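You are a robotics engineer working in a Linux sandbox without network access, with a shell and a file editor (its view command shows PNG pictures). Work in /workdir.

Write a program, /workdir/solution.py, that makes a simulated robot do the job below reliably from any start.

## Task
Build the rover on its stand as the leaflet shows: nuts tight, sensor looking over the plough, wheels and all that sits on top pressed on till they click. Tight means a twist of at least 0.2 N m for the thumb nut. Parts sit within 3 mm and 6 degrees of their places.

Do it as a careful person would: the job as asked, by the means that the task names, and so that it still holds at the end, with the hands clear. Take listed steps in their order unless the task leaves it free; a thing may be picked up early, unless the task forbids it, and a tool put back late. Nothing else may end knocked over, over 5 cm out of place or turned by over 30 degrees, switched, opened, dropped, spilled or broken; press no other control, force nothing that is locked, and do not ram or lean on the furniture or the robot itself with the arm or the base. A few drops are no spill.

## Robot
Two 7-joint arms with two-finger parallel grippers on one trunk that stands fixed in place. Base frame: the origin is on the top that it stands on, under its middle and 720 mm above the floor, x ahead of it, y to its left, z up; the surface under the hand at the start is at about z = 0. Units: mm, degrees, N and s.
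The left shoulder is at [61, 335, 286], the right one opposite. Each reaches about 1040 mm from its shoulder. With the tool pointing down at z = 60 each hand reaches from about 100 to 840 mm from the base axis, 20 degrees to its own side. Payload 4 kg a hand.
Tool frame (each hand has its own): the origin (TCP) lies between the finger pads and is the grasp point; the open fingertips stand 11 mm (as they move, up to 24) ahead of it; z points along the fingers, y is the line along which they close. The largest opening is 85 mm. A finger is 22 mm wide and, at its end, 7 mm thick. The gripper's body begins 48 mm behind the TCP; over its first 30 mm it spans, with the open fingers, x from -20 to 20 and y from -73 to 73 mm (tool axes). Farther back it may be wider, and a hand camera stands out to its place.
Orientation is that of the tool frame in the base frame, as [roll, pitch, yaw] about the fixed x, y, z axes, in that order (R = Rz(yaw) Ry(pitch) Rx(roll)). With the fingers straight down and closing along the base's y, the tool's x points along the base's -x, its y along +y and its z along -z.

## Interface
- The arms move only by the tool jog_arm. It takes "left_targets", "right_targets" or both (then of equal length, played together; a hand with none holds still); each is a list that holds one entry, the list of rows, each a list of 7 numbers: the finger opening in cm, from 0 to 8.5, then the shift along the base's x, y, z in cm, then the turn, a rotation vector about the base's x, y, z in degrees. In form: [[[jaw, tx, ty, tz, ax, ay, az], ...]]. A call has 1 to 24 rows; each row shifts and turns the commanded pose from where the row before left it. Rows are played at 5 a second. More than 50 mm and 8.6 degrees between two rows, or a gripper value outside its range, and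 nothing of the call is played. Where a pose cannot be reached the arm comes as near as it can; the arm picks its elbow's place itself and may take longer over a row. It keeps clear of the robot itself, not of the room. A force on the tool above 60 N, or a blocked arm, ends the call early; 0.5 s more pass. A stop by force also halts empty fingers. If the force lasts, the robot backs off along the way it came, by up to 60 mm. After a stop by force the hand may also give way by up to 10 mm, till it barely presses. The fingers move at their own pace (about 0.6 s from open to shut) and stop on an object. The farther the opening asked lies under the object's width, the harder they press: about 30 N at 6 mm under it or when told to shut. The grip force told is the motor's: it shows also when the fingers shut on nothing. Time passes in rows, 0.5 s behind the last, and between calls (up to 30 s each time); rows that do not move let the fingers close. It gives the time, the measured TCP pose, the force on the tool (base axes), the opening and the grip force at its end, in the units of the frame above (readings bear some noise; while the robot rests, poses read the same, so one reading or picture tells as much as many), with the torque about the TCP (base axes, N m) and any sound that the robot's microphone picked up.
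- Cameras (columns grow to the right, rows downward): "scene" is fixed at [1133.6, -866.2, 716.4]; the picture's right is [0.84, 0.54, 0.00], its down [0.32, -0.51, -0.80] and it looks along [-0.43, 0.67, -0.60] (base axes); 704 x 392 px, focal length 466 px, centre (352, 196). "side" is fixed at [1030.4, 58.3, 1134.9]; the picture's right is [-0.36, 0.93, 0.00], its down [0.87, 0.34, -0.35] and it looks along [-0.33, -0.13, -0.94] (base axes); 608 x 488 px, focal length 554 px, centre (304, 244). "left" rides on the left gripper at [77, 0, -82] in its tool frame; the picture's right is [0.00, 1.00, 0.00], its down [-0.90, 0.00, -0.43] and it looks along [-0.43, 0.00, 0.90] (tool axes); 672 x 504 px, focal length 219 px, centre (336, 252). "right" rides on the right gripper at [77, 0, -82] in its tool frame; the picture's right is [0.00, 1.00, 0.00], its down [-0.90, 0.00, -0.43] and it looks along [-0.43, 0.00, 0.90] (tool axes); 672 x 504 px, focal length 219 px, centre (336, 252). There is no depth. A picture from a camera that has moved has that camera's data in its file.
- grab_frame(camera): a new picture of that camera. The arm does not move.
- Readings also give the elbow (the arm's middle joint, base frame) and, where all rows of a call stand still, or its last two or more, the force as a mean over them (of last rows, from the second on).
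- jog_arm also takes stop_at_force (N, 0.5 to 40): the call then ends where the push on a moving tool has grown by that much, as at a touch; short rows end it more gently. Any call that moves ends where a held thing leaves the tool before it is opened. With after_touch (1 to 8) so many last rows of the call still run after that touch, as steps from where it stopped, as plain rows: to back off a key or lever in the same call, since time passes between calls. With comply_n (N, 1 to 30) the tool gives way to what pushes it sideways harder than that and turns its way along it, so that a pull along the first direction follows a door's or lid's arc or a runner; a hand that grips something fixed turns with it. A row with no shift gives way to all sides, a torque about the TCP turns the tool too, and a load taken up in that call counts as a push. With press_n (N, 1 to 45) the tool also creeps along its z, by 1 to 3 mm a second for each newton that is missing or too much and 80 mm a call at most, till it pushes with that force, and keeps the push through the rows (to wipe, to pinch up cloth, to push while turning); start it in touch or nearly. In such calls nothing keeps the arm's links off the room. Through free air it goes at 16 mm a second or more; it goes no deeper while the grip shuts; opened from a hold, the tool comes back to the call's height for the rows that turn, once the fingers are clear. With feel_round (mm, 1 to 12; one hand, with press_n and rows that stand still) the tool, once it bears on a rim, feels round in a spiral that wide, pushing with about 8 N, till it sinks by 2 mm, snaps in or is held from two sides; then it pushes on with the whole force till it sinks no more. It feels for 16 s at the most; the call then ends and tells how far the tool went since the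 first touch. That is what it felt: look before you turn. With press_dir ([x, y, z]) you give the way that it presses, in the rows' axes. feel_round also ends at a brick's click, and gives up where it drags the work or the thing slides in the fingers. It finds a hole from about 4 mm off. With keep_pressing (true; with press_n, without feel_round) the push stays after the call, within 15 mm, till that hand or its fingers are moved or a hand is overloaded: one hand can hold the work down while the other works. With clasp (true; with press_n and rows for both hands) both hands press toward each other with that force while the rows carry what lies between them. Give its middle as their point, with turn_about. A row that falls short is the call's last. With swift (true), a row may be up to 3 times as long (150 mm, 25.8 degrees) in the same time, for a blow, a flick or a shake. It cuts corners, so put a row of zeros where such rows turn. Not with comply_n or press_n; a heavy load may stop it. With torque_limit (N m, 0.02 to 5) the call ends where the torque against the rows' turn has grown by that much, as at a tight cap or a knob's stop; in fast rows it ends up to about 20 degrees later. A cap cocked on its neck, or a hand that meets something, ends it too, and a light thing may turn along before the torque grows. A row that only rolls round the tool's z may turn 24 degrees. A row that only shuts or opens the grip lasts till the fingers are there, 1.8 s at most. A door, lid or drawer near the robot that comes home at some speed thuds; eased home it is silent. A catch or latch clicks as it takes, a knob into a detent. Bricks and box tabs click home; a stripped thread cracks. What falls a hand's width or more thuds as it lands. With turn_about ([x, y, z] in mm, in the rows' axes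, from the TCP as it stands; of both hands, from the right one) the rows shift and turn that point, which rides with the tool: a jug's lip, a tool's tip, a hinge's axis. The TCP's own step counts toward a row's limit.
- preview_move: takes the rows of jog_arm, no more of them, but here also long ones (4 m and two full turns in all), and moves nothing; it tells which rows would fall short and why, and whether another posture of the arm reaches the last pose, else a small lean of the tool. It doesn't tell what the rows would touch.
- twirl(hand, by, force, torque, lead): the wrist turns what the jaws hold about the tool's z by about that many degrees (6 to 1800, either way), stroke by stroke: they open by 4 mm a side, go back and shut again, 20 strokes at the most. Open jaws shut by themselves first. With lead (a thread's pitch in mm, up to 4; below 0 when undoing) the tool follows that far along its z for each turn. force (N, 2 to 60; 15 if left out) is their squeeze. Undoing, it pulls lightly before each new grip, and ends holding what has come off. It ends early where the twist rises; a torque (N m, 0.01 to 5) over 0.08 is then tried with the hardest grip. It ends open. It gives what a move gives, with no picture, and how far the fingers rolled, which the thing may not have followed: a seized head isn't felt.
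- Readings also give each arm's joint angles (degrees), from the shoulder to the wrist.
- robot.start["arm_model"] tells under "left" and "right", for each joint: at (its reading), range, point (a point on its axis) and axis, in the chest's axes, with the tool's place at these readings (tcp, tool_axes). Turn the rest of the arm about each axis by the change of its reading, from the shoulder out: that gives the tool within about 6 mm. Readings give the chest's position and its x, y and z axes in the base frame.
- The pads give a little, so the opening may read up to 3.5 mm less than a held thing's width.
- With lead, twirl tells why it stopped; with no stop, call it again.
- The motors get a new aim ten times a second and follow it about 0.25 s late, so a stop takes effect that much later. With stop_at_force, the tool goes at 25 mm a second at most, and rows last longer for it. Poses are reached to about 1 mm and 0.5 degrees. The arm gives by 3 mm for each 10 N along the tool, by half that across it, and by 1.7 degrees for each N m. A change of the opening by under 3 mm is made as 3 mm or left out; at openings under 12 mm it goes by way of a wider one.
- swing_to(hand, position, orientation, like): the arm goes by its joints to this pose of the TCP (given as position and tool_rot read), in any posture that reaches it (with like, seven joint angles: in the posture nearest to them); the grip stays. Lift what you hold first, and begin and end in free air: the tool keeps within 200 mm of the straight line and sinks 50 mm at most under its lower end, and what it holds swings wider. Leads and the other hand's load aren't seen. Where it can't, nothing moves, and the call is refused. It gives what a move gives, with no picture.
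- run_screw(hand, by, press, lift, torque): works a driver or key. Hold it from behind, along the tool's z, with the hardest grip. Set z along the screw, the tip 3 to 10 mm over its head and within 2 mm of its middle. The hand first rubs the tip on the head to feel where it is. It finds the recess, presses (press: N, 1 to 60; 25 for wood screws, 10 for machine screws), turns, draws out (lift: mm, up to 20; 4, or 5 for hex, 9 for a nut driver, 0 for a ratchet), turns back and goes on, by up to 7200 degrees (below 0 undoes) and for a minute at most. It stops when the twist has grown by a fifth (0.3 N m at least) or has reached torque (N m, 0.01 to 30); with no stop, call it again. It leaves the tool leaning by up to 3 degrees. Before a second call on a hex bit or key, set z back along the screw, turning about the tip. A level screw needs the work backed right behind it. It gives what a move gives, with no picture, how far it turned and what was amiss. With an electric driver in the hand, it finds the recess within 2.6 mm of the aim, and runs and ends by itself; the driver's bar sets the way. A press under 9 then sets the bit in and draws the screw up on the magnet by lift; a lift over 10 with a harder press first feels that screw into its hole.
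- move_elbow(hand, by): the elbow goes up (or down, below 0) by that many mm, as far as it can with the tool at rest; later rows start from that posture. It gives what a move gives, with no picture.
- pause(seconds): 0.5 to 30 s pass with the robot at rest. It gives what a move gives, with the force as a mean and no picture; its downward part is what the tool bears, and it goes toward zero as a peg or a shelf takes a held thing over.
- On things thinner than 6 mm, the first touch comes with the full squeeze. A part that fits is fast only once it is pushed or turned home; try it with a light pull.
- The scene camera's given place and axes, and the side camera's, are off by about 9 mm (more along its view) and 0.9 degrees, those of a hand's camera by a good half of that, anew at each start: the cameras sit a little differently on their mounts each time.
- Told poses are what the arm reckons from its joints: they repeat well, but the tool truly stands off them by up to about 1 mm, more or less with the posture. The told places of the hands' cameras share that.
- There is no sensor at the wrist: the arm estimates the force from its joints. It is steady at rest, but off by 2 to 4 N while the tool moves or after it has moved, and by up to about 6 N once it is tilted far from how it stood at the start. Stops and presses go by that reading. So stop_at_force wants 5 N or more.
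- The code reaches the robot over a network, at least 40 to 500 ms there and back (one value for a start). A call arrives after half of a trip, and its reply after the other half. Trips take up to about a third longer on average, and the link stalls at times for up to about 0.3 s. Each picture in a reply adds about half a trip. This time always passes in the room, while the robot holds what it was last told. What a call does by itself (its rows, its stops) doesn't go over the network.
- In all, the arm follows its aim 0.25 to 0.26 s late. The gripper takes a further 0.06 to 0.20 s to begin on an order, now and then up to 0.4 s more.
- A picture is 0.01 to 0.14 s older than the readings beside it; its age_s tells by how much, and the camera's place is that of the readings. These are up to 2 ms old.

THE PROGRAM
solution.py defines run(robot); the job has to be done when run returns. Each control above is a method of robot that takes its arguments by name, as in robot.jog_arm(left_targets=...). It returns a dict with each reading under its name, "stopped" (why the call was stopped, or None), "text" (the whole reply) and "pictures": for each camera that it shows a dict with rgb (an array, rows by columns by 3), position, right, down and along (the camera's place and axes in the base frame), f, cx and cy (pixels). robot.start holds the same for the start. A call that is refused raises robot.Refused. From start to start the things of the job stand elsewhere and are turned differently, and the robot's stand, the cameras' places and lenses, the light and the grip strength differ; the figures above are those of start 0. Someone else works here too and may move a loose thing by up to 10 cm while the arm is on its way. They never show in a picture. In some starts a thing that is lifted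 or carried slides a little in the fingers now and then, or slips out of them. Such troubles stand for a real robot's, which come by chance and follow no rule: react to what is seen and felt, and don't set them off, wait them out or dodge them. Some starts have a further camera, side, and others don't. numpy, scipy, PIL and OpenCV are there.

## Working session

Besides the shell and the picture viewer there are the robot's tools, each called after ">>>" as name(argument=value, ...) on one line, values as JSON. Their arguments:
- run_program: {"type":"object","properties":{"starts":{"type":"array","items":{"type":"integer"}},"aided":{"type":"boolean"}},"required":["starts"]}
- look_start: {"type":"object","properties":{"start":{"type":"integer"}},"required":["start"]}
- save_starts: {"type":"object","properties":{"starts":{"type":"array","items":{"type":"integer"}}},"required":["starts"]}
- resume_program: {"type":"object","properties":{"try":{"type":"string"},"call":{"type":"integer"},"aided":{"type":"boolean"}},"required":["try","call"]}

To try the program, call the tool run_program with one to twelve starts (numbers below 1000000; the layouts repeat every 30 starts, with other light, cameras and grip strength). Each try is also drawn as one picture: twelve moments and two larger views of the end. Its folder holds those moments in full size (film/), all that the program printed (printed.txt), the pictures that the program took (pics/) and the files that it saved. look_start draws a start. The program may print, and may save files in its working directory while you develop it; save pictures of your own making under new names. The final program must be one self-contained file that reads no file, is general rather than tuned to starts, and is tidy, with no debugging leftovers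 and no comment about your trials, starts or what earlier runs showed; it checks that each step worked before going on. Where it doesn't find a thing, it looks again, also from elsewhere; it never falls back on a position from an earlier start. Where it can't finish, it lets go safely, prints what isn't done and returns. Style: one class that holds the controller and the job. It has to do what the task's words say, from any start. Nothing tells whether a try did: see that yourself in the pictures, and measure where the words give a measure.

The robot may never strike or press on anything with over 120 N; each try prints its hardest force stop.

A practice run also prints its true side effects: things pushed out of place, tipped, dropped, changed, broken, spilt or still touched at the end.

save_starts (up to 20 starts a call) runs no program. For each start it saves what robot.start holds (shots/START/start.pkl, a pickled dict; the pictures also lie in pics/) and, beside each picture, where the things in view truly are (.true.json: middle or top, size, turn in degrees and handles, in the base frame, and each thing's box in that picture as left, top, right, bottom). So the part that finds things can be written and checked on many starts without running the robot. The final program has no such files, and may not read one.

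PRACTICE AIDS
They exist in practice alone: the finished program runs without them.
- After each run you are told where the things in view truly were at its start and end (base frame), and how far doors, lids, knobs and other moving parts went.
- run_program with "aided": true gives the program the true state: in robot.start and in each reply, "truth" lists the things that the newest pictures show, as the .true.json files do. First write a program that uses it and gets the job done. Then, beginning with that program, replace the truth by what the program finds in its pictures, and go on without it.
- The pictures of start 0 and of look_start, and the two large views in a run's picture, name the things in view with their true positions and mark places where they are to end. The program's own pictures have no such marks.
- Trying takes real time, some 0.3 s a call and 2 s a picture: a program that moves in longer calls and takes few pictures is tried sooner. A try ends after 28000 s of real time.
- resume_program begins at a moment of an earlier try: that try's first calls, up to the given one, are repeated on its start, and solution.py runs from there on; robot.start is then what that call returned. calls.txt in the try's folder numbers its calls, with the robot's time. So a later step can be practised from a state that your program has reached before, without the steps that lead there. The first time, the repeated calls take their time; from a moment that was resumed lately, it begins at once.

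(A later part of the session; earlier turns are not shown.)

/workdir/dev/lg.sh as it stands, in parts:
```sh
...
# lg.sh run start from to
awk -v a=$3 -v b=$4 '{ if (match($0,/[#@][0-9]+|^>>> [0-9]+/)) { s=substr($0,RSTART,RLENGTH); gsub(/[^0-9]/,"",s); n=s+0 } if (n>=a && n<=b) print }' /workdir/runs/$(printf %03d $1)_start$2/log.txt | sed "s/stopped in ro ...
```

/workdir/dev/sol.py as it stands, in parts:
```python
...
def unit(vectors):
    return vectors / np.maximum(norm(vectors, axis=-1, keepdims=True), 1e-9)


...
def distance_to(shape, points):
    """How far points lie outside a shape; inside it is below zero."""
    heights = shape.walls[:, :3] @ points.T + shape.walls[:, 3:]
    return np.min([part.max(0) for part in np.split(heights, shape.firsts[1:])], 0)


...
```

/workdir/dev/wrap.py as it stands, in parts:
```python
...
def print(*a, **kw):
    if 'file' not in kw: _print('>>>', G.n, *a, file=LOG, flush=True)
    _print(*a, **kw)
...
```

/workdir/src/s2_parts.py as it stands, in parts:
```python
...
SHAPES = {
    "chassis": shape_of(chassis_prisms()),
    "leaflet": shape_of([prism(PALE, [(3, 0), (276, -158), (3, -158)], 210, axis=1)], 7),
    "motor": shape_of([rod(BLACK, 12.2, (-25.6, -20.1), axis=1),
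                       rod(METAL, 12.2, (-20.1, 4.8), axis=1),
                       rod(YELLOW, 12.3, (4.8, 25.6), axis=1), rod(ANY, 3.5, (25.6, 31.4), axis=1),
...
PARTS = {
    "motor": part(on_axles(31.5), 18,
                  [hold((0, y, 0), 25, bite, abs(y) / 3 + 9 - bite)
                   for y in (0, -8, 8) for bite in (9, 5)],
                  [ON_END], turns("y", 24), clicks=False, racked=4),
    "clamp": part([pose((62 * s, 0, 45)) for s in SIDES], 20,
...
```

```bash
cd /workdir; python dev/sum.py 15 10 13 14 26 27 | cut -c1-900; ls dev/*.sh
```

```text
== 015_start10 | 24mot f f | 63mot f | 91mot slid#107 f | 120mot 30/0 | 148cla | 174cla>T 45/45 slid#190 | 195cla
   207 Trying again: the fingers missed the clamp.
   | 216cla | 243nuttttt | 275nuttttt | 309whe f* | 337whe f* | 365whe f* | 392whe f* | 421bat>T 24/24 slid#437 | 442bat | 469dec f* | 495con 24/24 f* | 524plo
   REFUSED swing_to {'hand': 'right', 'position': [750.2950307507257, -179.32304095308885, 180.0], 'orientation': [-179.99999763619826, 12.000000912305666, -90.00957188901998], 'like': [7.1285103900057285, 65.21267751916977, -0.0, 21
  
   538 Trying again: swing_to was refused: it found no way there; nothing moved.
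   | 546plo 24/24 f* | 574sen>T | 592sen
   597 Trying again: the sensor isn't where it was.
   | 651sen>D
   655 Trying again: the sensor isn't where it was.
   | 663sen
   667 Trying again: the sensor isn't where it was.
   | 675sen>D
   679 Trying again: the sensor isn't where it was.
   | 687sen>T 45/45
   690 Trying again: the sensor isn't where it was.
   | 698sen>T 53/37
   702 Trying again: the sensor isn't where it was.
   | 756sen>D P | 818sen>D P | 879sen>D P | 940sen>D P
   948 Stopped: the sensor couldn't be mounted.
  
   950 Not mounted: 1 x sensor, 1 x mast.
  
   950 built 16 t 2353.8 real 1976 cpu 241 MB 417
  
== 015_start13 | 24mot f | 52mot f | 80mot | 108mot 30/0 | 136cla | 162cla>T | 184cla
   197 Trying again: the fingers missed the clamp.
   | 206cla slid#224 | 233nut low#245 low#248tttt | 265nut>T 24/24 | 287nut low#304 ftttt | 325whe f* | 353whe f* | 381whe f P*
   417 Trying again: the wheel doesn't sit in its place.
   | 471whe STOP#488
   488 Trying again: the right hand met something on its way.
   slid#491 STOP#493
   493 Trying again: the right hand met something on its way.
   slid#497
   504 Trying again: the right hand can't get there.
   | 512whe>T 53/53
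   REFUSED swing_to {'hand': 'left', 'position': [630.6476570796539, 90.91479611667708, 180.0], 'orientation': [180.0, -52.999967591068994, -1.2722218725854067e-14], 'like': [36.46907732824439, 34.264391639500396, 0.0, 114.0001180220
  
   526 Trying again: swing_to was refused: it found no way there; nothing moved.
   low#529 STOP#531
   531 Trying again: the left hand met something on its way.
  
   REFUSED swing_to {'hand': 'left', 'position': [419.8788805352341, 303.77946105453685, 150.0], 'orientation': [179.9973282127661, -51.62833647896213, 89.98194264551137], 'like': [36.77067442928777, 40.87124645338512, 0.0, 105.55807
  
   533 Trying again: swing_to was refused: it found no way there; nothing moved.
  
   REFUSED swing_to {'hand': 'left', 'position': [424.9597994136078, 305.78370791333, 150.0], 'orientation': [179.9973282127661, -51.62833647896216, 134.98194264551137], 'like': [20.05640192244686, 51.930866177655446, 0.0, 78.3354357
  
   534 Trying again: swing_to was refused: it found no way there; nothing moved.
   low#537 | 542whe
   542 Trying again: the left hand can't get there.
   | 543whe
   543 Trying again: the left hand can't get there.
   | 544whe
   544 Trying again: the left hand can't get there.
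   | 545whe
   545 Trying again: the left hand can't get there.
  
   546 Stopped: the wheel couldn't be mounted.
  
   546 Stopped: the left hand can't get there.
  
   546 Not mounted: 2 x wheel, 1 x battery, 1 x deck, 1 x controller, 1 x plough, 1 x sensor, 1 x mast.
  
   546 built 10 t 1366.7 real 1299 cpu 100 MB 358
  
== 015_start14 | 24mot f | 53mot f | 82mot | 110mot 19/12 slid#125 f | 138cla | 165cla | 192nuttttt | 227nuttttt | 260whe f* | 285whe f* | 313whe f P* | 340whe f* | 368bat | 396dec 24/24 slid#411 f* | 424con 24/24 low#440 low#443 f* slid#449 | 453plo>T 41/24 low#468 | 474plo
   477 Trying again: the plough isn't where it was.
   | 485plo 32/12 f P* f P f P
   535 Trying again: the plough doesn't go into its seat.
  <pop> slid#539 | 544plo
   547 Trying again: the plough isn't where it was.
   | 555plo 31/12 f f f
   602 Trying again: the plough doesn't go into its seat.
  
   REFUSED swing_to {'hand': 'left', 'position': [363.52403446875445, -186.01279237870563, 400.0], 'orientation': [-178.44492042447825, 13.75265358888109, 45.50246016296589], 'like': [52.4345227882851, 46.01712561862672, 0.0, 21.0447
  
   604 Trying again: swing_to was refused: it found no way there; nothing moved.
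  
   REFUSED swing_to {'hand': 'left', 'position': [413.2136543213958, -243.20768559670964, 125.6425204908041], 'orientation': [-178.44492042447823, 13.75265358888109, 90.50246016296592], 'like': [54.150648877655144, 51.10131115123513,
  
   605 Trying again: swing_to was refused: it found no way there; nothing moved.
   | 613plo
   616 Trying again: the plough isn't where it was.
   | 624plo 29/0 f f f
   671 Trying again: the plough doesn't go into its seat.
   | 680plo
   683 Trying again: the plough isn't where it was.
   | 691plo 29/0 f f f
   738 Trying again: the plough doesn't go into its seat.
  
   739 Stopped: the plough couldn't be mounted.
  
   749 Not mounted: 1 x plough, 1 x sensor, 1 x mast.
  
   749 built 15 t 1771.5 real 1623 cpu 112 MB 395
  
== 015_start26 | 24mot f | 53mot f | 82mot 19/12 f low#106 | 110mot 19/12 | 137cla | 164cla>T 35/35
   REFUSED swing_to {'hand': 'right', 'position': [536.5756386692939, 6.374637615259564, 120.0], 'orientation': [180.0, -34.9999923115416, 45.0], 'like': [30.989969809503897, 33.94109841521531, -0.0, 112.32276696039202, 86.7570116555
  
   178 Trying again: swing_to was refused: it found no way there; nothing moved.
   | 186cla
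   200 Trying again: the fingers missed the clamp.
   | 209cla slid#227 | 236nuttttt | 270nut low#284 ftttt | 305whe f* | 333whe slid#349 f* | 362whe f* | 390whe f P f* | 429bat | 455dec f P* | 481con>T 35/35
   REFUSED swing_to {'hand': 'left', 'position': [539.6439429238302, 10.155056022135469, 120.0], 'orientation': [180.0, -34.99994946464159, -45.00000000000003], 'like': [28.755326721545167, 33.48739513261688, 0.0, 113.38842246735314,
  
   495 Trying again: swing_to was refused: it found no way there; nothing moved.
   slid#498 | 503con slid#520 f* | 532plo 24/24
   REFUSED swing_to {'hand': 'right', 'position': [756.6910213949812, -126.97177047975131, 180.0], 'orientation': [-179.99999850982687, 23.99999605454605, -89.97028968826369], 'like': [6.3179265813749454, 66.85302123494668, -0.0, 21.
  
   545 Trying again: swing_to was refused: it found no way there; nothing moved.
  
   REFUSED swing_to {'hand': 'right', 'position': [427.5000000000001, 233.15492917974314, 150.0], 'orientation': [-180.0, 24.00000018958197, -90.0], 'like': [49.95489754786952, 44.723907412668304, -0.0, 74.20585595075383, -21.9626331
  
   546 Trying again: swing_to was refused: it found no way there; nothing moved.
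   low#549 | 554plo 24/24 f* | 582sen 24/24 f f* | 621mas f*
   659 The rover is built.
  
   659 built 18 t 1482.5 real 1414 cpu 82 MB 423
  
== 015_start27 | 25mot slid#40 | 52mot STOP#68
   68 Trying again: the left hand met something on its way.
   slid#71 | 76mot f | 106mot slid#121 f | 134mot | 161cla STOP#173
   173 Trying again: the clamp slipped out of the fingers.
   | 181cla slid#203 | 207cla>T 24/24 slid#223 | 228cla | 258nuttttt | 290nuttttt | 324whe f* | 352whe slid#367 f* | 380whe f* | 408whe f P* | 437bat slid#452 | 464dec f* | 489con f* | 517plo>T 36/12 | 537plo
   542 Trying again: the plough isn't where it was.
   | 550plo 31/12 f* | 578sen slid#593 f* | 606mas f*
   651 The rover is built.
  
   651 built 18 t 1698.6 real 1492 cpu 100 MB 485
  
dev/lg.sh
```

```bash
cd /workdir; grep -h -B1 -A0 "feel_round\|press_n" runs/015_start{10,13,14,26,27}/log.txt | grep -v measure_load | grep -v "rover #" | grep -v "^--" | sed "s/stopped in row [0-9]* ([a-z]* hand)://; s/jog_arm //; s/'//g; s/the force on the.*/force/" | cut -c1-190 | head -120
```

```text
   #46 t110.3 {stop_at_force: 6} off [0.2 1.0 17.6|0.3 -0.2 0.3] F [-0.8, -0.7, 0.8] w 25.0  force
   #47 t115.5 {press_n: 10, feel_round: 3} off [-0.7 -1.7 12.9|-4.1 -0.2 -0.2] F [1.4, 0.3, 0.5] w 25.0  it sank and bears  
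   #57 t126.7 {stop_at_force: 6} off [0.4 0.1 16.8|-0.2 -0.0 -0.1] F [-0.4, -0.1, -0.6] w 24.3  force
   #58 t145.1 {press_n: 10, feel_round: 3} off [1.7 1.0 -0.4|-0.4 -0.2 0.2] F [-4.6, -1.7, 7.4] w 25.0 None  
   #85 t185.0 {stop_at_force: 6} off [1.5 0.7 17.6|-0.0 0.1 0.2] F [0.1, -0.8, -0.6] w 25.0  force
   #86 t203.4 {press_n: 10, feel_round: 3} off [0.3 0.6 1.0|-0.3 -0.5 -0.6] F [1.2, 0.9, 5.8] w 24.3 None  
   #114 t247.9 {stop_at_force: 6} off [-0.2 0.1 16.9|-0.5 -0.0 -0.1] F [-0.9, 0.0, 2.8] w 25.0  force
   #115 t253.7 {press_n: 10, feel_round: 3} off [-0.8 1.7 -0.4|0.8 -0.2 -0.5] F [-0.2, 0.9, 2.6] w 25.0  it sank and bears   
   #331 t991.2 {stop_at_force: 6} off [0.4 -13.3 2.0|-0.5 -0.1 -1.0] F [0.1, 0.2, 1.2] w 57.6  force
   #332 t997.0 {press_n: 25, feel_round: 3} off [-1.7 1.1 0.5|-1.2 -0.4 -1.6] F [0.9, -2.1, -1.5] w 57.6  it sank and bears HEARD snap 
   #359 t1038.0 {stop_at_force: 6} off [-0.6 -3.5 -0.3|0.0 0.4 -1.1] F [-0.2, -1.3, 1.2] w 57.3  force
   #360 t1042.3 {press_n: 25, feel_round: 3} off [1.4 -0.7 0.1|-0.8 0.6 -0.5] F [0.3, -1.3, -0.2] w 57.3  it sank and bears HEARD snap 
   #386 t1082.7 {stop_at_force: 6} off [0.2 11.7 0.5|0.3 -0.1 0.0] F [-1.5, -1.6, 2.1] w 57.6  force
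   #387 t1093.4 {press_n: 25, feel_round: 3} off [-1.9 -1.9 3.5|2.6 1.1 1.5] F [0.1, -1.1, -0.8] w 57.6  it sank and bears  HEARD snap 
   #415 t1136.8 {stop_at_force: 6} off [-0.6 12.0 0.2|0.1 0.1 1.2] F [-1.1, -0.7, -2.0] w 57.6  force
   #416 t1144.0 {press_n: 25, feel_round: 3} off [1.5 -1.7 0.1|1.4 -0.6 0.3] F [0.0, 1.0, -1.7] w 57.6  it sank and bears HEARD snap 
   #490 t1288.4 {press_n: 25, feel_round: 3} off [-0.1 0.2 0.6|0.1 0.2 -0.2] F [0.8, -0.7, 0.5] w 54.7  it sank and bears HEARD snap 
   #519 t1339.0 {press_n: 25, feel_round: 3} off [0.4 -0.9 -1.4|-0.2 -2.4 -0.3] F [0.6, -0.6, 1.1] w 72.0  it sank and bears  HEARD snap 
   #569 t1450.9 {press_n: 25, feel_round: 3} off [0.5 0.1 -1.2|0.9 -0.2 -0.5] F [0.9, -1.2, 0.9] w 3.8  it sank and bears HEARD snap 
   #763 t1915.3 {stop_at_force: 5} off [416.4, 132.5, 47.4] F [0.4, 0.6, 1.7] w 0.0  force
   #764 t1917.9 {press_n: 7} off [450.8, 132.9, 34.7] F [-2.2, -1.1, 1.7] w 0.0 None  
   #824 t2058.1 {stop_at_force: 5} off [416.6, 133.2, 47.6] F [-0.2, 0.0, 1.7] w 0.0  force
   #825 t2060.7 {press_n: 7} off [451.1, 134.0, 33.2] F [0.5, 1.3, 1.0] w 0.0 None  
   #885 t2200.2 {stop_at_force: 5} off [416.8, 132.4, 47.1] F [0.0, 0.3, 1.4] w 0.0  force
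   #886 t2202.8 {press_n: 7} off [451.3, 132.8, 34.6] F [0.3, 0.5, 1.1] w 0.0 None  
   #946 t2342.5 {stop_at_force: 5} off [415.8, 132.5, 48.0] F [-1.0, 0.8, 1.8] w 0.0  force
   #947 t2345.1 {press_n: 7} off [450.2, 133.1, 34.0] F [-0.9, 1.9, 1.8] w 0.0 None  
   #46 t103.7 {stop_at_force: 6} off [0.5 -0.0 1.6|-0.2 0.0 0.1] F [-2.1, -2.1, -0.1] w 24.8  force
   #47 t111.1 {press_n: 10, feel_round: 3} off [-0.4 -0.7 1.4|-0.1 -1.8 -0.6] F [0.7, -2.3, -1.6] w 24.8  it sank and bears  
   #74 t147.1 {stop_at_force: 6} off [0.9 0.7 16.1|0.2 -0.0 -0.4] F [-0.8, -3.9, -0.8] w 24.5  force
   #75 t153.8 {press_n: 10, feel_round: 3} off [0.1 -1.8 -1.6|-0.5 0.1 -0.5] F [-2.9, -1.8, -1.3] w 24.5  it sank and bears  
   #311 t737.2 {stop_at_force: 6} off [1.9 1.8 10.8|0.1 -0.3 -0.9] F [-3.7, -2.9, 0.8] w 27.5  force
   #312 t739.7 {press_n: 10, feel_round: 3} off [1.1 1.1 5.6|0.0 0.2 -0.9] F [-1.8, -3.6, 1.1] w 27.5  it sank and bears  
   #348 t985.1 {press_n: 25, feel_round: 3} off [1.9 0.7 0.2|-0.8 -0.1 0.9] F [-1.3, -4.3, -1.2] w 57.2  it sank and bears HEARD snap 
   #375 t1019.8 {stop_at_force: 6} off [2.0 -6.9 -0.2|-0.0 -0.2 0.9] F [-1.3, -1.1, -2.6] w 57.5  force
   #376 t1029.2 {press_n: 25, feel_round: 3} off [-0.7 0.1 -0.1|-0.7 1.2 -1.0] F [0.3, -2.6, 0.7] w 57.5  it sank and bears HEARD snap 
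   #404 t1078.4 {press_n: 25, feel_round: 3} off [3.1 -0.8 0.2|0.4 -0.9 -0.7] F [-1.3, 0.5, -2.3] w 57.5  it sank and bears  
   #406 t1080.6 {press_n: 35} off [1.6 -1.8 5.2|2.2 -1.6 0.1] F [6.1, 31.2, -3.6] w 57.5 None HEARD snap 
   #47 t106.6 {stop_at_force: 6} off [-0.9 -0.3 17.2|0.0 -0.1 -0.2] F [-0.6, 1.1, -0.2] w 24.3  force
   #48 t124.8 {press_n: 10, feel_round: 3} off [-0.5 1.4 0.4|0.6 0.2 0.3] F [-8.7, -3.1, 8.1] w 24.3 None  
   #76 t163.7 {stop_at_force: 6} off [2.4 -0.2 17.1|-0.1 -0.2 0.5] F [-0.3, 2.3, 2.4] w 24.3  force
   #77 t170.3 {press_n: 10, feel_round: 3} off [1.9 -3.4 -0.7|-1.1 0.4 0.6] F [-0.8, -0.2, -1.0] w 24.3  it sank and bears  
   #132 t252.0 {stop_at_force: 6} off [0.6 -0.5 16.9|0.2 0.1 0.9] F [0.2, -0.5, 0.3] w 24.9  force
   #133 t257.5 {press_n: 10, feel_round: 3} off [-0.6 -1.5 -0.5|-1.3 -0.2 0.6] F [2.0, -1.7, 1.6] w 24.9  it sank and bears   
   #280 t828.5 {press_n: 25, feel_round: 3} off [-0.0 -1.0 0.3|-1.2 -1.2 -0.5] F [0.0, -1.8, 0.7] w 57.6  it sank and bears  HEARD snap 
   #308 t870.4 {press_n: 25, feel_round: 3} off [-3.1 0.7 1.0|-0.9 1.1 -2.3] F [0.3, -1.2, -0.8] w 57.6  it sank and bears  HEARD snap 
   #334 t919.5 {press_n: 25, feel_round: 3} off [-1.2 0.8 1.0|1.8 -1.2 0.3] F [4.1, 2.4, -1.1] w 57.6  it sank and bears   
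   #336 t921.7 {press_n: 35} off [0.1 -1.2 2.3|3.0 -1.1 0.9] F [2.3, 32.6, 1.8] w 57.6 None HEARD snap 
   #362 t954.0 {stop_at_force: 6} off [-1.0 13.4 2.1|0.3 0.3 -0.3] F [0.2, 1.6, -0.2] w 57.6  force
   #363 t963.6 {press_n: 25, feel_round: 3} off [-5.4 -2.3 5.9|0.9 0.6 1.4] F [1.4, 2.8, -0.3] w 57.6  it sank and bears  HEARD snap 
   #418 t1047.5 {stop_at_force: 6} off [-0.9 0.4 6.5|0.5 0.2 1.3] F [2.8, 1.9, 3.0] w 55.7  force
   #419 t1051.2 {press_n: 25, feel_round: 3} off [-1.1 -0.1 2.6|-0.7 3.0 0.3] F [3.2, 2.7, 3.7] w 55.7  it sank and bears HEARD snap 
   #447 t1091.7 {stop_at_force: 6} off [-3.4 -1.2 10.9|-0.4 0.4 1.6] F [2.1, -0.3, 2.5] w 48.5  force
   #448 t1098.9 {press_n: 25, feel_round: 3} off [-0.1 -0.2 1.4|-0.6 -0.4 2.4] F [0.5, -1.6, 0.1] w 46.4  it sank and bears  HEARD snap 
   #507 t1212.2 {stop_at_force: 6} off [1.5 -0.4 13.7|0.1 0.1 -0.3] F [1.3, 1.5, 1.9] w 4.0  force
   #508 t1228.4 {press_n: 25, feel_round: 3} off [-0.4 2.9 2.6|1.0 2.4 1.1] F [0.9, 0.2, 4.2] w 4.0  it sank and bears   
   #510 t1230.6 {press_n: 35} off [0.5 0.7 1.1|-1.2 1.2 0.9] F [-13.8, 4.0, 35.2] w 4.0 None  
   #519 t1239.8 {stop_at_force: 6} off [-0.3 -0.6 8.5|0.2 -0.1 -0.1] F [5.1, 1.4, -0.6] w 4.4  force
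   #520 t1247.1 {press_n: 25, feel_round: 3} off [-1.2 -0.2 2.3|0.4 0.1 0.1] F [0.3, 3.0, 1.0] w 4.0  it sank and bears   
   #522 t1249.3 {press_n: 35} off [0.2 -0.6 2.1|-0.4 -0.1 -0.1] F [-16.1, 6.6, 34.3] w 4.0 None  
   #531 t1258.5 {stop_at_force: 6} off [2.2 0.2 10.2|0.4 -0.4 0.0] F [1.8, 1.9, 0.5] w 4.0  force
   #532 t1269.5 {press_n: 25, feel_round: 3} off [-0.6 0.1 3.5|0.5 -0.3 0.2] F [2.1, 2.6, 0.2] w 4.0  it sank and bears   
   #534 t1271.7 {press_n: 35} off [0.2 0.2 3.4|-0.5 -0.5 0.2] F [-15.3, 6.2, 35.0] w 4.0 None  
   #578 t1364.5 {press_n: 25, feel_round: 3} off [3.6 1.8 -7.5|-0.1 -0.3 -0.9] F [-1.9, 2.8, 10.5] w 4.0 None  
   #589 t1391.7 {press_n: 25, feel_round: 3} off [3.8 1.4 -7.8|0.1 -0.3 0.3] F [-0.2, 5.0, 8.7] w 4.0 None  
   #600 t1418.7 {press_n: 25, feel_round: 3} off [4.6 1.7 -8.4|0.1 0.1 1.3] F [-1.3, 1.6, 10.5] w 4.0 None  
   #647 t1517.0 {press_n: 25, feel_round: 3} off [4.5 -0.3 -7.4|-0.1 0.0 1.3] F [1.8, 1.7, 9.2] w 4.0 None  
   #658 t1544.0 {press_n: 25, feel_round: 3} off [4.4 1.2 -7.7|0.2 -0.3 -0.5] F [-0.4, 3.0, 8.2] w 4.0 None  
   #669 t1570.8 {press_n: 25, feel_round: 3} off [4.6 1.7 -8.6|0.0 -0.5 0.9] F [-0.2, 2.2, 7.0] w 4.0 None  
   #714 t1673.5 {press_n: 25, feel_round: 3} off [4.5 0.3 -6.7|-0.1 -0.4 0.2] F [1.8, 3.4, 8.3] w 4.0 None  
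   #725 t1700.2 {press_n: 25, feel_round: 3} off [4.0 1.9 -7.0|-0.1 0.1 0.6] F [-1.6, 2.7, 10.2] w 4.0 None  
   #736 t1727.1 {press_n: 25, feel_round: 3} off [3.0 0.1 -7.3|-0.3 -0.0 0.5] F [1.5, 2.2, 8.2] w 4.0 None  
   #47 t101.3 {stop_at_force: 6} off [-0.7 -0.3 16.3|-0.1 -0.0 -0.1] F [-0.3, -0.2, 0.4] w 24.3  force
   #48 t110.1 {press_n: 10, feel_round: 3} off [0.4 3.8 -0.8|0.8 0.1 -0.2] F [-0.5, -1.1, 1.2] w 24.3  it sank and bears   
   #76 t151.4 {stop_at_force: 6} off [1.4 1.0 17.7|0.2 -0.2 0.0] F [-0.7, 0.0, -0.4] w 24.9  force
   #77 t165.4 {press_n: 10, feel_round: 3} off [-0.7 0.4 1.1|-3.2 -0.6 -0.9] F [0.1, -0.7, -0.3] w 24.9  it sank and bears  
   #104 t200.8 {stop_at_force: 6} off [0.3 0.0 18.2|0.0 0.1 -0.5] F [-0.1, -1.0, 0.9] w 24.9  force
   #105 t206.0 {press_n: 10, feel_round: 3} off [-0.2 -2.6 0.8|-1.6 -0.4 -1.3] F [-0.5, -1.9, 1.7] w 24.9  it sank and bears  
   #291 t685.1 {stop_at_force: 6} off [0.1 -0.5 10.3|-0.2 0.4 -1.1] F [-0.7, -1.9, -0.6] w 28.5  force
   #292 t687.5 {press_n: 10, feel_round: 3} off [-0.8 -1.0 4.7|-0.2 0.3 -1.1] F [0.5, -0.7, 0.0] w 28.5  it sank and bears  
   #327 t923.8 {stop_at_force: 6} off [1.3 2.6 -0.1|0.0 0.1 -1.1] F [-1.7, 0.0, 1.1] w 57.6  force
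   #328 t929.2 {press_n: 25, feel_round: 3} off [-0.9 -0.2 0.5|0.8 1.0 -0.2] F [-0.9, 0.1, 0.3] w 57.6  it sank and bears  HEARD snap 
   #357 t970.0 {press_n: 25, feel_round: 3} off [1.8 0.7 0.5|-1.5 0.3 0.2] F [1.2, -0.8, -2.3] w 57.6  it sank and bears HEARD snap 
   #385 t1013.6 {press_n: 25, feel_round: 3} off [-0.7 -0.3 0.4|-1.2 -0.1 -0.7] F [0.7, -2.6, -3.7] w 57.6  it sank and bears HEARD snap 
   #412 t1063.4 {press_n: 25, feel_round: 3} off [0.9 -1.9 3.3|0.5 -0.8 -0.6] F [9.1, 6.3, -6.4] w 57.6 None  
   #414 t1065.4 {press_n: 35} off [0.3 -2.0 7.8|2.5 -1.3 -0.3] F [12.5, 34.2, -4.8] w 57.6 None  
   #424 t1083.9 {press_n: 25, feel_round: 3} off [1.9 -2.9 0.1|1.9 -0.6 -1.4] F [0.7, 0.6, -0.9] w 57.6  it sank and bears HEARD snap 
   #475 t1156.5 {press_n: 25, feel_round: 3} off [0.5 -0.7 1.3|0.2 -0.3 -1.0] F [-0.3, -1.4, 2.1] w 54.9  it sank and bears  
   #477 t1158.7 {press_n: 35} off [0.5 -0.2 0.1|0.4 -0.3 -0.8] F [-12.8, -5.6, 34.4] w 54.9 None HEARD snap 
   #526 t1256.2 {stop_at_force: 6} off [-0.6 0.2 6.4|0.1 0.2 -0.1] F [-0.5, -0.7, 1.1] w 72.0  force
   #527 t1259.2 {press_n: 25, feel_round: 3} off [-1.4 0.1 -2.0|0.2 -0.4 -0.2] F [0.7, -0.4, -0.4] w 72.0  it sank and bears HEARD snap 
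   #576 t1344.5 {stop_at_force: 6} off [-0.2 -1.0 12.5|-0.4 0.1 -0.4] F [-0.9, -1.4, -0.3] w 3.9  force
   #577 t1348.6 {press_n: 25, feel_round: 3} off [1.0 0.0 -1.0|0.2 -0.0 -0.4] F [-0.3, 0.0, 0.1] w 3.9  it sank and bears HEARD snap 
   #604 t1383.4 {stop_at_force: 6} off [0.0 -0.3 12.2|-0.1 -0.0 -0.3] F [1.9, -0.8, -1.0] w 44.1  force
   #605 t1400.8 {press_n: 25, feel_round: 3} off [0.4 -0.1 8.7|0.2 -0.7 -0.5] F [6.4, -0.5, 4.9] w 44.1 None  
   #615 t1408.8 {stop_at_force: 6} off [1.0 -0.2 16.3|0.1 0.1 -0.3] F [2.3, 0.0, 1.0] w 44.1  force
   #616 t1412.1 {press_n: 25, feel_round: 3} off [0.7 0.1 4.5|0.0 -0.4 -0.2] F [0.7, -2.0, 2.3] w 44.1  it sank and bears HEARD snap 
   #644 t1452.1 {stop_at_force: 6} off [-0.1 1.1 8.9|-0.3 -0.1 -0.4] F [-1.2, -1.1, -1.4] w 3.9  force
   #645 t1456.1 {press_n: 25, feel_round: 3} off [-0.2 0.1 -0.6|-0.2 0.4 -0.6] F [-1.1, -2.1, 1.2] w 3.9  it sank and bears  HEARD snap 
   #100 t244.9 {stop_at_force: 6} off [0.8 1.1 17.1|-0.3 -0.5 -0.1] F [-2.6, 0.5, 1.0] w 24.4  force
   #101 t260.0 {press_n: 10, feel_round: 3} off [0.7 1.8 0.0|1.5 0.3 0.5] F [-2.8, -1.9, 0.7] w 24.9  it sank and bears  
   #128 t305.7 {stop_at_force: 6} off [1.9 1.0 17.8|0.3 -0.5 0.1] F [-1.5, -1.8, 1.5] w 24.9  force
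   #129 t318.5 {press_n: 10, feel_round: 3} off [-0.7 1.5 1.0|-2.0 -0.2 0.5] F [-0.9, -0.7, 1.9] w 24.9  it sank and bears  
   #346 t1059.7 {stop_at_force: 6} off [-1.0 -1.1 0.4|-0.1 0.1 -0.6] F [-0.2, -1.6, 1.3] w 57.7  force
   #347 t1072.2 {press_n: 25, feel_round: 3} off [1.2 2.0 0.8|-1.2 1.1 1.0] F [0.2, -1.2, 0.6] w 57.7  it sank and bears HEARD snap 
   #374 t1110.0 {stop_at_force: 6} off [1.6 -9.8 0.2|-0.2 0.1 0.7] F [-1.1, 0.1, 1.9] w 57.7  force
   #375 t1125.0 {press_n: 25, feel_round: 3} off [-1.1 1.8 0.6|-1.6 2.5 -1.1] F [-1.5, 0.3, 1.2] w 57.7  it sank and bears HEARD snap 
   #403 t1181.0 {press_n: 25, feel_round: 3} off [2.1 -0.2 1.9|1.6 -0.7 0.1] F [0.0, 1.2, 0.1] w 57.7  it sank and bears HEARD snap 
   #431 t1244.4 {press_n: 25, feel_round: 3} off [-0.7 -0.5 3.1|1.5 -1.1 1.3] F [-3.2, 8.2, -1.2] w 57.7 None  
   #433 t1247.0 {press_n: 35} off [-0.7 -1.8 3.5|2.4 -1.4 1.9] F [-0.5, 34.7, -4.9] w 57.7 None HEARD snap 
   #483 t1331.0 {stop_at_force: 6} off [1.7 0.8 5.2|-0.3 -0.5 0.2] F [-2.0, -1.1, 2.4] w 54.8  force
   #484 t1338.9 {press_n: 25, feel_round: 3} off [0.3 0.2 -0.2|0.0 0.3 0.1] F [-1.6, -0.7, 0.9] w 54.8  it sank and bears HEARD snap 
   #512 t1404.5 {press_n: 25, feel_round: 3} off [0.5 -0.7 -0.2|-1.3 -0.2 0.1] F [1.1, -3.3, -0.3] w 46.1  it sank and bears  HEARD snap 
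   #573 t1560.8 {press_n: 25, feel_round: 3} off [0.7 1.9 0.6|0.7 1.1 0.3] F [-1.5, -0.4, 2.2] w 4.1  it sank and bears HEARD snap 
   #600 t1602.5 {stop_at_force: 6} off [1.6 0.7 13.5|-0.0 0.1 0.0] F [-2.0, -0.4, 2.1] w 44.1  force
   #601 t1611.3 {press_n: 25, feel_round: 3} off [-1.9 2.2 0.7|-0.0 0.5 0.1] F [-2.2, -0.6, 2.9] w 44.1  it sank and bears HEARD snap 
   #629 t1656.5 {stop_at_force: 6} off [0.5 -0.0 12.4|-0.0 0.1 0.3] F [1.2, -1.0, 0.9] w 4.1  force
   #630 t1660.1 {press_n: 25, feel_round: 3} off [0.7 -1.0 -0.7|-0.1 -0.2 0.3] F [1.4, -1.4, 2.0] w 4.1  it sank and bears  HEARD snap 
```

```bash
cd /workdir; for s in 12 15 27; do grep -B3 "slipped out" runs/015_start$s/log.txt | cut -c1-200; done; cat > dev/t14.py <<'E'
from L import *
from scipy.spatial import ConvexHull
rng=np.random.default_rng(0)
for k in PARTS:
    sh=SHAPES[k]; P=rng.uniform(sh.corners.min(0),sh.corners.max(0),(200000,3)); com=P[distance_to(sh,P)<0].mean(0)
    D=unit(rng.normal(size=(600,3))); C=sh.corners-com
    for it in range(1500):
        s=C[(D@C.T).argmax(1)]; g=s-D*(s*D).sum(1)[:,None]; D=unit(D-unit(g)*(0.01 if it<1000 else 0.001))
    out=[]
    for d in D:
        for o in out:
            if (PARTS[k].alike[:,:3,:3]@d@o[0]).max()>np.cos(np.radians(16 if len(PARTS[k].alike)>4 else 4)): o[1]+=1; break
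        else: out.append([d,1])
    print(k,'com',com.round(1),' | '.join(f'down{d.round(2)} y={np.degrees(np.arctan2(d[0],-d[2])):.0f} {n/6:.0f}% h{(C@d).max():.0f}' for d,n in sorted(out,key=lambda o:-o[1])))
E
cd dev; python t14.py
```

```text
@230 t414.5 nut: nut from [580.3 282.8   0.1] to [420.  109.9   0. ] left cost 3 lean 12/12 w28 open 44/44 TABLE
     approach #233 nut 0.65 [-0.3 -0.3 -0.0|0.0 0.0 -0.0] truth[1.  0.6 0.5]
   #244 t443.7 swing_to {} off [132.9 122.3 90.5|-0.5 0.7 23.8] F [-2.1, -6.8, -1.4] w 0.0 stopped (left hand): the held thing left the too  
>>> 244 Trying again: the nut slipped out of the fingers.
@246 t589.8 nut: nut from [ 657.  -468.6    0.5] to [ 703.8 -149.9   63. ] right cost 0 lean 0/0 w28 open 44/44 SEAT
     approach #249 nut 0.68 [-0.8 0.3 -0.0|0.0 0.0 -0.1] truth[-0.2 -0.8  0.1]
   #260 t619.9 swing_to {} off [3.6 -119.6 47.4|0.3 0.2 0.0] F [-0.9, 3.7, 1.0] w 0.0 stopped (right hand): the held thing left the to HEARD thud 
>>> 260 Trying again: the nut slipped out of the fingers.
@161 t362.8 clamp: clamp from [ 452.9 -455.3   -0.3] to [ 528.9 -199.8   45. ] right cost 4 lean 0/0 w34 open 50/50 SEAT
     approach #164 clamp 0.69 [1.3 -0.1 0.0|0.2 0.0 -0.1] truth[-0.2 -0.6  0.4]
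   #173 t386.4 jog_arm {} off [-74.2 -255.4 -19.5|0.1 -0.3 4.6] F [-1.6, -0.7, 1.1] w 0.0 stopped in row 1 (right hand): the held thing le  
>>> 173 Trying again: the clamp slipped out of the fingers.
motor com [0.  0.6 0. ] down[ 0. -0. -1.] y=0 94% h12 | down[ 0. -1.  0.] y=165 6% h26
clamp com [-0.   0.1 12.7] down[-0. -0.  1.] y=-180 39% h5 | down[-1.  0.  0.] y=-90 29% h17 | down[ 0. -0. -1.] y=0 28% h13 | down[-0. -1. -0.] y=-44 3% h44 | down[-0.94 -0.    0.34] y=-110 0% h18 | down[ 0.99 -0.    0.13] y=98 0% h18
nut com [-0.  0.  9.] down[-0.  0. -1.] y=-0 38% h9 | down[0.97 0.26 0.  ] y=90 31% h13 | down[-0.  0.  1.] y=-180 30% h6
wheel com [-0.  0.  0.] down[0.97 0.   0.26] y=105 40% h29 | down[0. 1. 0.] y=98 31% h12 | down[ 0. -1. -0.] y=76 28% h11
battery com [ 0.  -0.1 13.2] down[-0. -0.  1.] y=-180 32% h13 | down[-1.  0. -0.] y=-90 30% h22 | down[ 0. -0. -1.] y=0 28% h13 | down[-0.  1.  0.] y=-145 9% h44 | down[ 0.97 -0.    0.25] y=104 0% h24
deck com [0.1 0.1 4.2] down[ 0.  0. -1.] y=0 45% h4 | down[0. 0. 1.] y=180 40% h10 | down[-1.   -0.   -0.06] y=-86 13% h28 | down[-0.  1. -0.] y=-80 1% h61 | down[-0.97  0.   -0.26] y=-75 0% h28
controller com [ 0.  -0.  12.2] down[ 0.  0. -1.] y=0 33% h12 | down[-0. -0.  1.] y=-180 30% h12 | down[-1.  0. -0.] y=-90 30% h23 | down[ 0.  1. -0.] y=29 7% h36
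plough com [-2.2  0.3 17.5] down[-0.41  0.    0.91] y=-156 28% h15 | down[-0.49  0.   -0.87] y=-29 27% h15 | down[1. 0. 0.] y=90 26% h16 | down[-1.  0. -0.] y=-90 7% h26 | down[-0.07 -0.    1.  ] y=-176 2% h17 | down[-0.32 -0.   -0.95] y=-19 1% h16 | down[-0.33 -0.    0.94] y=-161 1% h16 | down[-0.23  0.   -0.97] y=-13 1% h17 | down[-0.11 -0.   -0.99] y=-7 1% h17 | down[-0.26  0.    0.97] y=-165 1% h16 | down[-0.15  0.    0.99] y=-172 1% h17 | down[-0.42  0.   -0.91] y=-25 1% h16 | down[ 0.86 -0.    0.51] y=121 0% h22 | down[ 0.17  0.   -0.98] y=10 0% h20 | down[0.91 0.   0.42] y=115 0% h21 | down[ 0.99 -0.   -0.17] y=80 0% h18 | down[ 0.94 -0.    0.33] y=109 0% h20 | down[0.33 0.   0.94] y=160 0% h21 | down[-0.66 -0.    0.75] y=-139 0% h21 | down[ 0.97 -0.    0.23] y=104 0% h19 | down[0.03 0.   1.  ] y=178 0% h17 | down[ 0.97 -0.   -0.24] y=76 0% h19 | down[-0.57 -0.   -0.82] y=-35 0% h17 | down[0.13 0.   0.99] y=173 0% h19 | down[0.24 0.   0.97] y=166 0% h20 | down[ 0.89 -0.   -0.46] y=63 0% h22 | down[ 0.61 -0.   -0.79] y=37 0% h23 | down[ 0.4  -0.    0.91] y=156 0% h22
sensor com [ 1.7  0.  25.3] down[-1.  0. -0.] y=-90 32% h8 | down[ 0.84 -0.   -0.55] y=57 14% h14 | down[ 1.  0. -0.] y=90 14% h13 | down[-0. -0.  1.] y=-180 14% h13 | down[0.45 0.   0.89] y=153 9% h14 | down[ 0.  1. -0.] y=26 5% h22 | down[ 0. -1. -0.] y=38 5% h22 | down[-0.    0.8  -0.59] y=-0 2% h23 | down[ 0.   -0.8  -0.59] y=0 2% h23 | down[0.28 0.96 0.  ] y=90 1% h22 | down[ 0.28 -0.96  0.  ] y=90 1% h22 | down[ 0.  0. -1.] y=0 0% h25
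mast com [ 0.   2.1 52.1] down[1.   0.06 0.06] y=94 39% h6 | down[-1.    0.06  0.06] y=-94 38% h6 | down[ 0.22 -0.97  0.06] y=105 6% h9 | down[-0.62 -0.78  0.06] y=-96 4% h8 | down[-0.22 -0.97  0.06] y=-105 4% h9 | down[ 0.62 -0.78  0.06] y=96 4% h8 | down[-0.    0.92 -0.38] y=-0 2% h17 | down[ 0.   -1.    0.07] y=180 0% h9 | down[ 0.68  0.68 -0.28] y=68 0% h13 | down[-0.32  0.87 -0.36] y=-42 0% h17 | down[ 0.86  0.48 -0.18] y=78 0% h11 | down[ 0.74  0.62 -0.25] y=71 0% h13 | down[ 0.9   0.42 -0.14] y=81 0% h10 | down[0.   0.37 0.93] y=180 0% h67 | down[ 0.94  0.33 -0.1 ] y=84 0% h9
```

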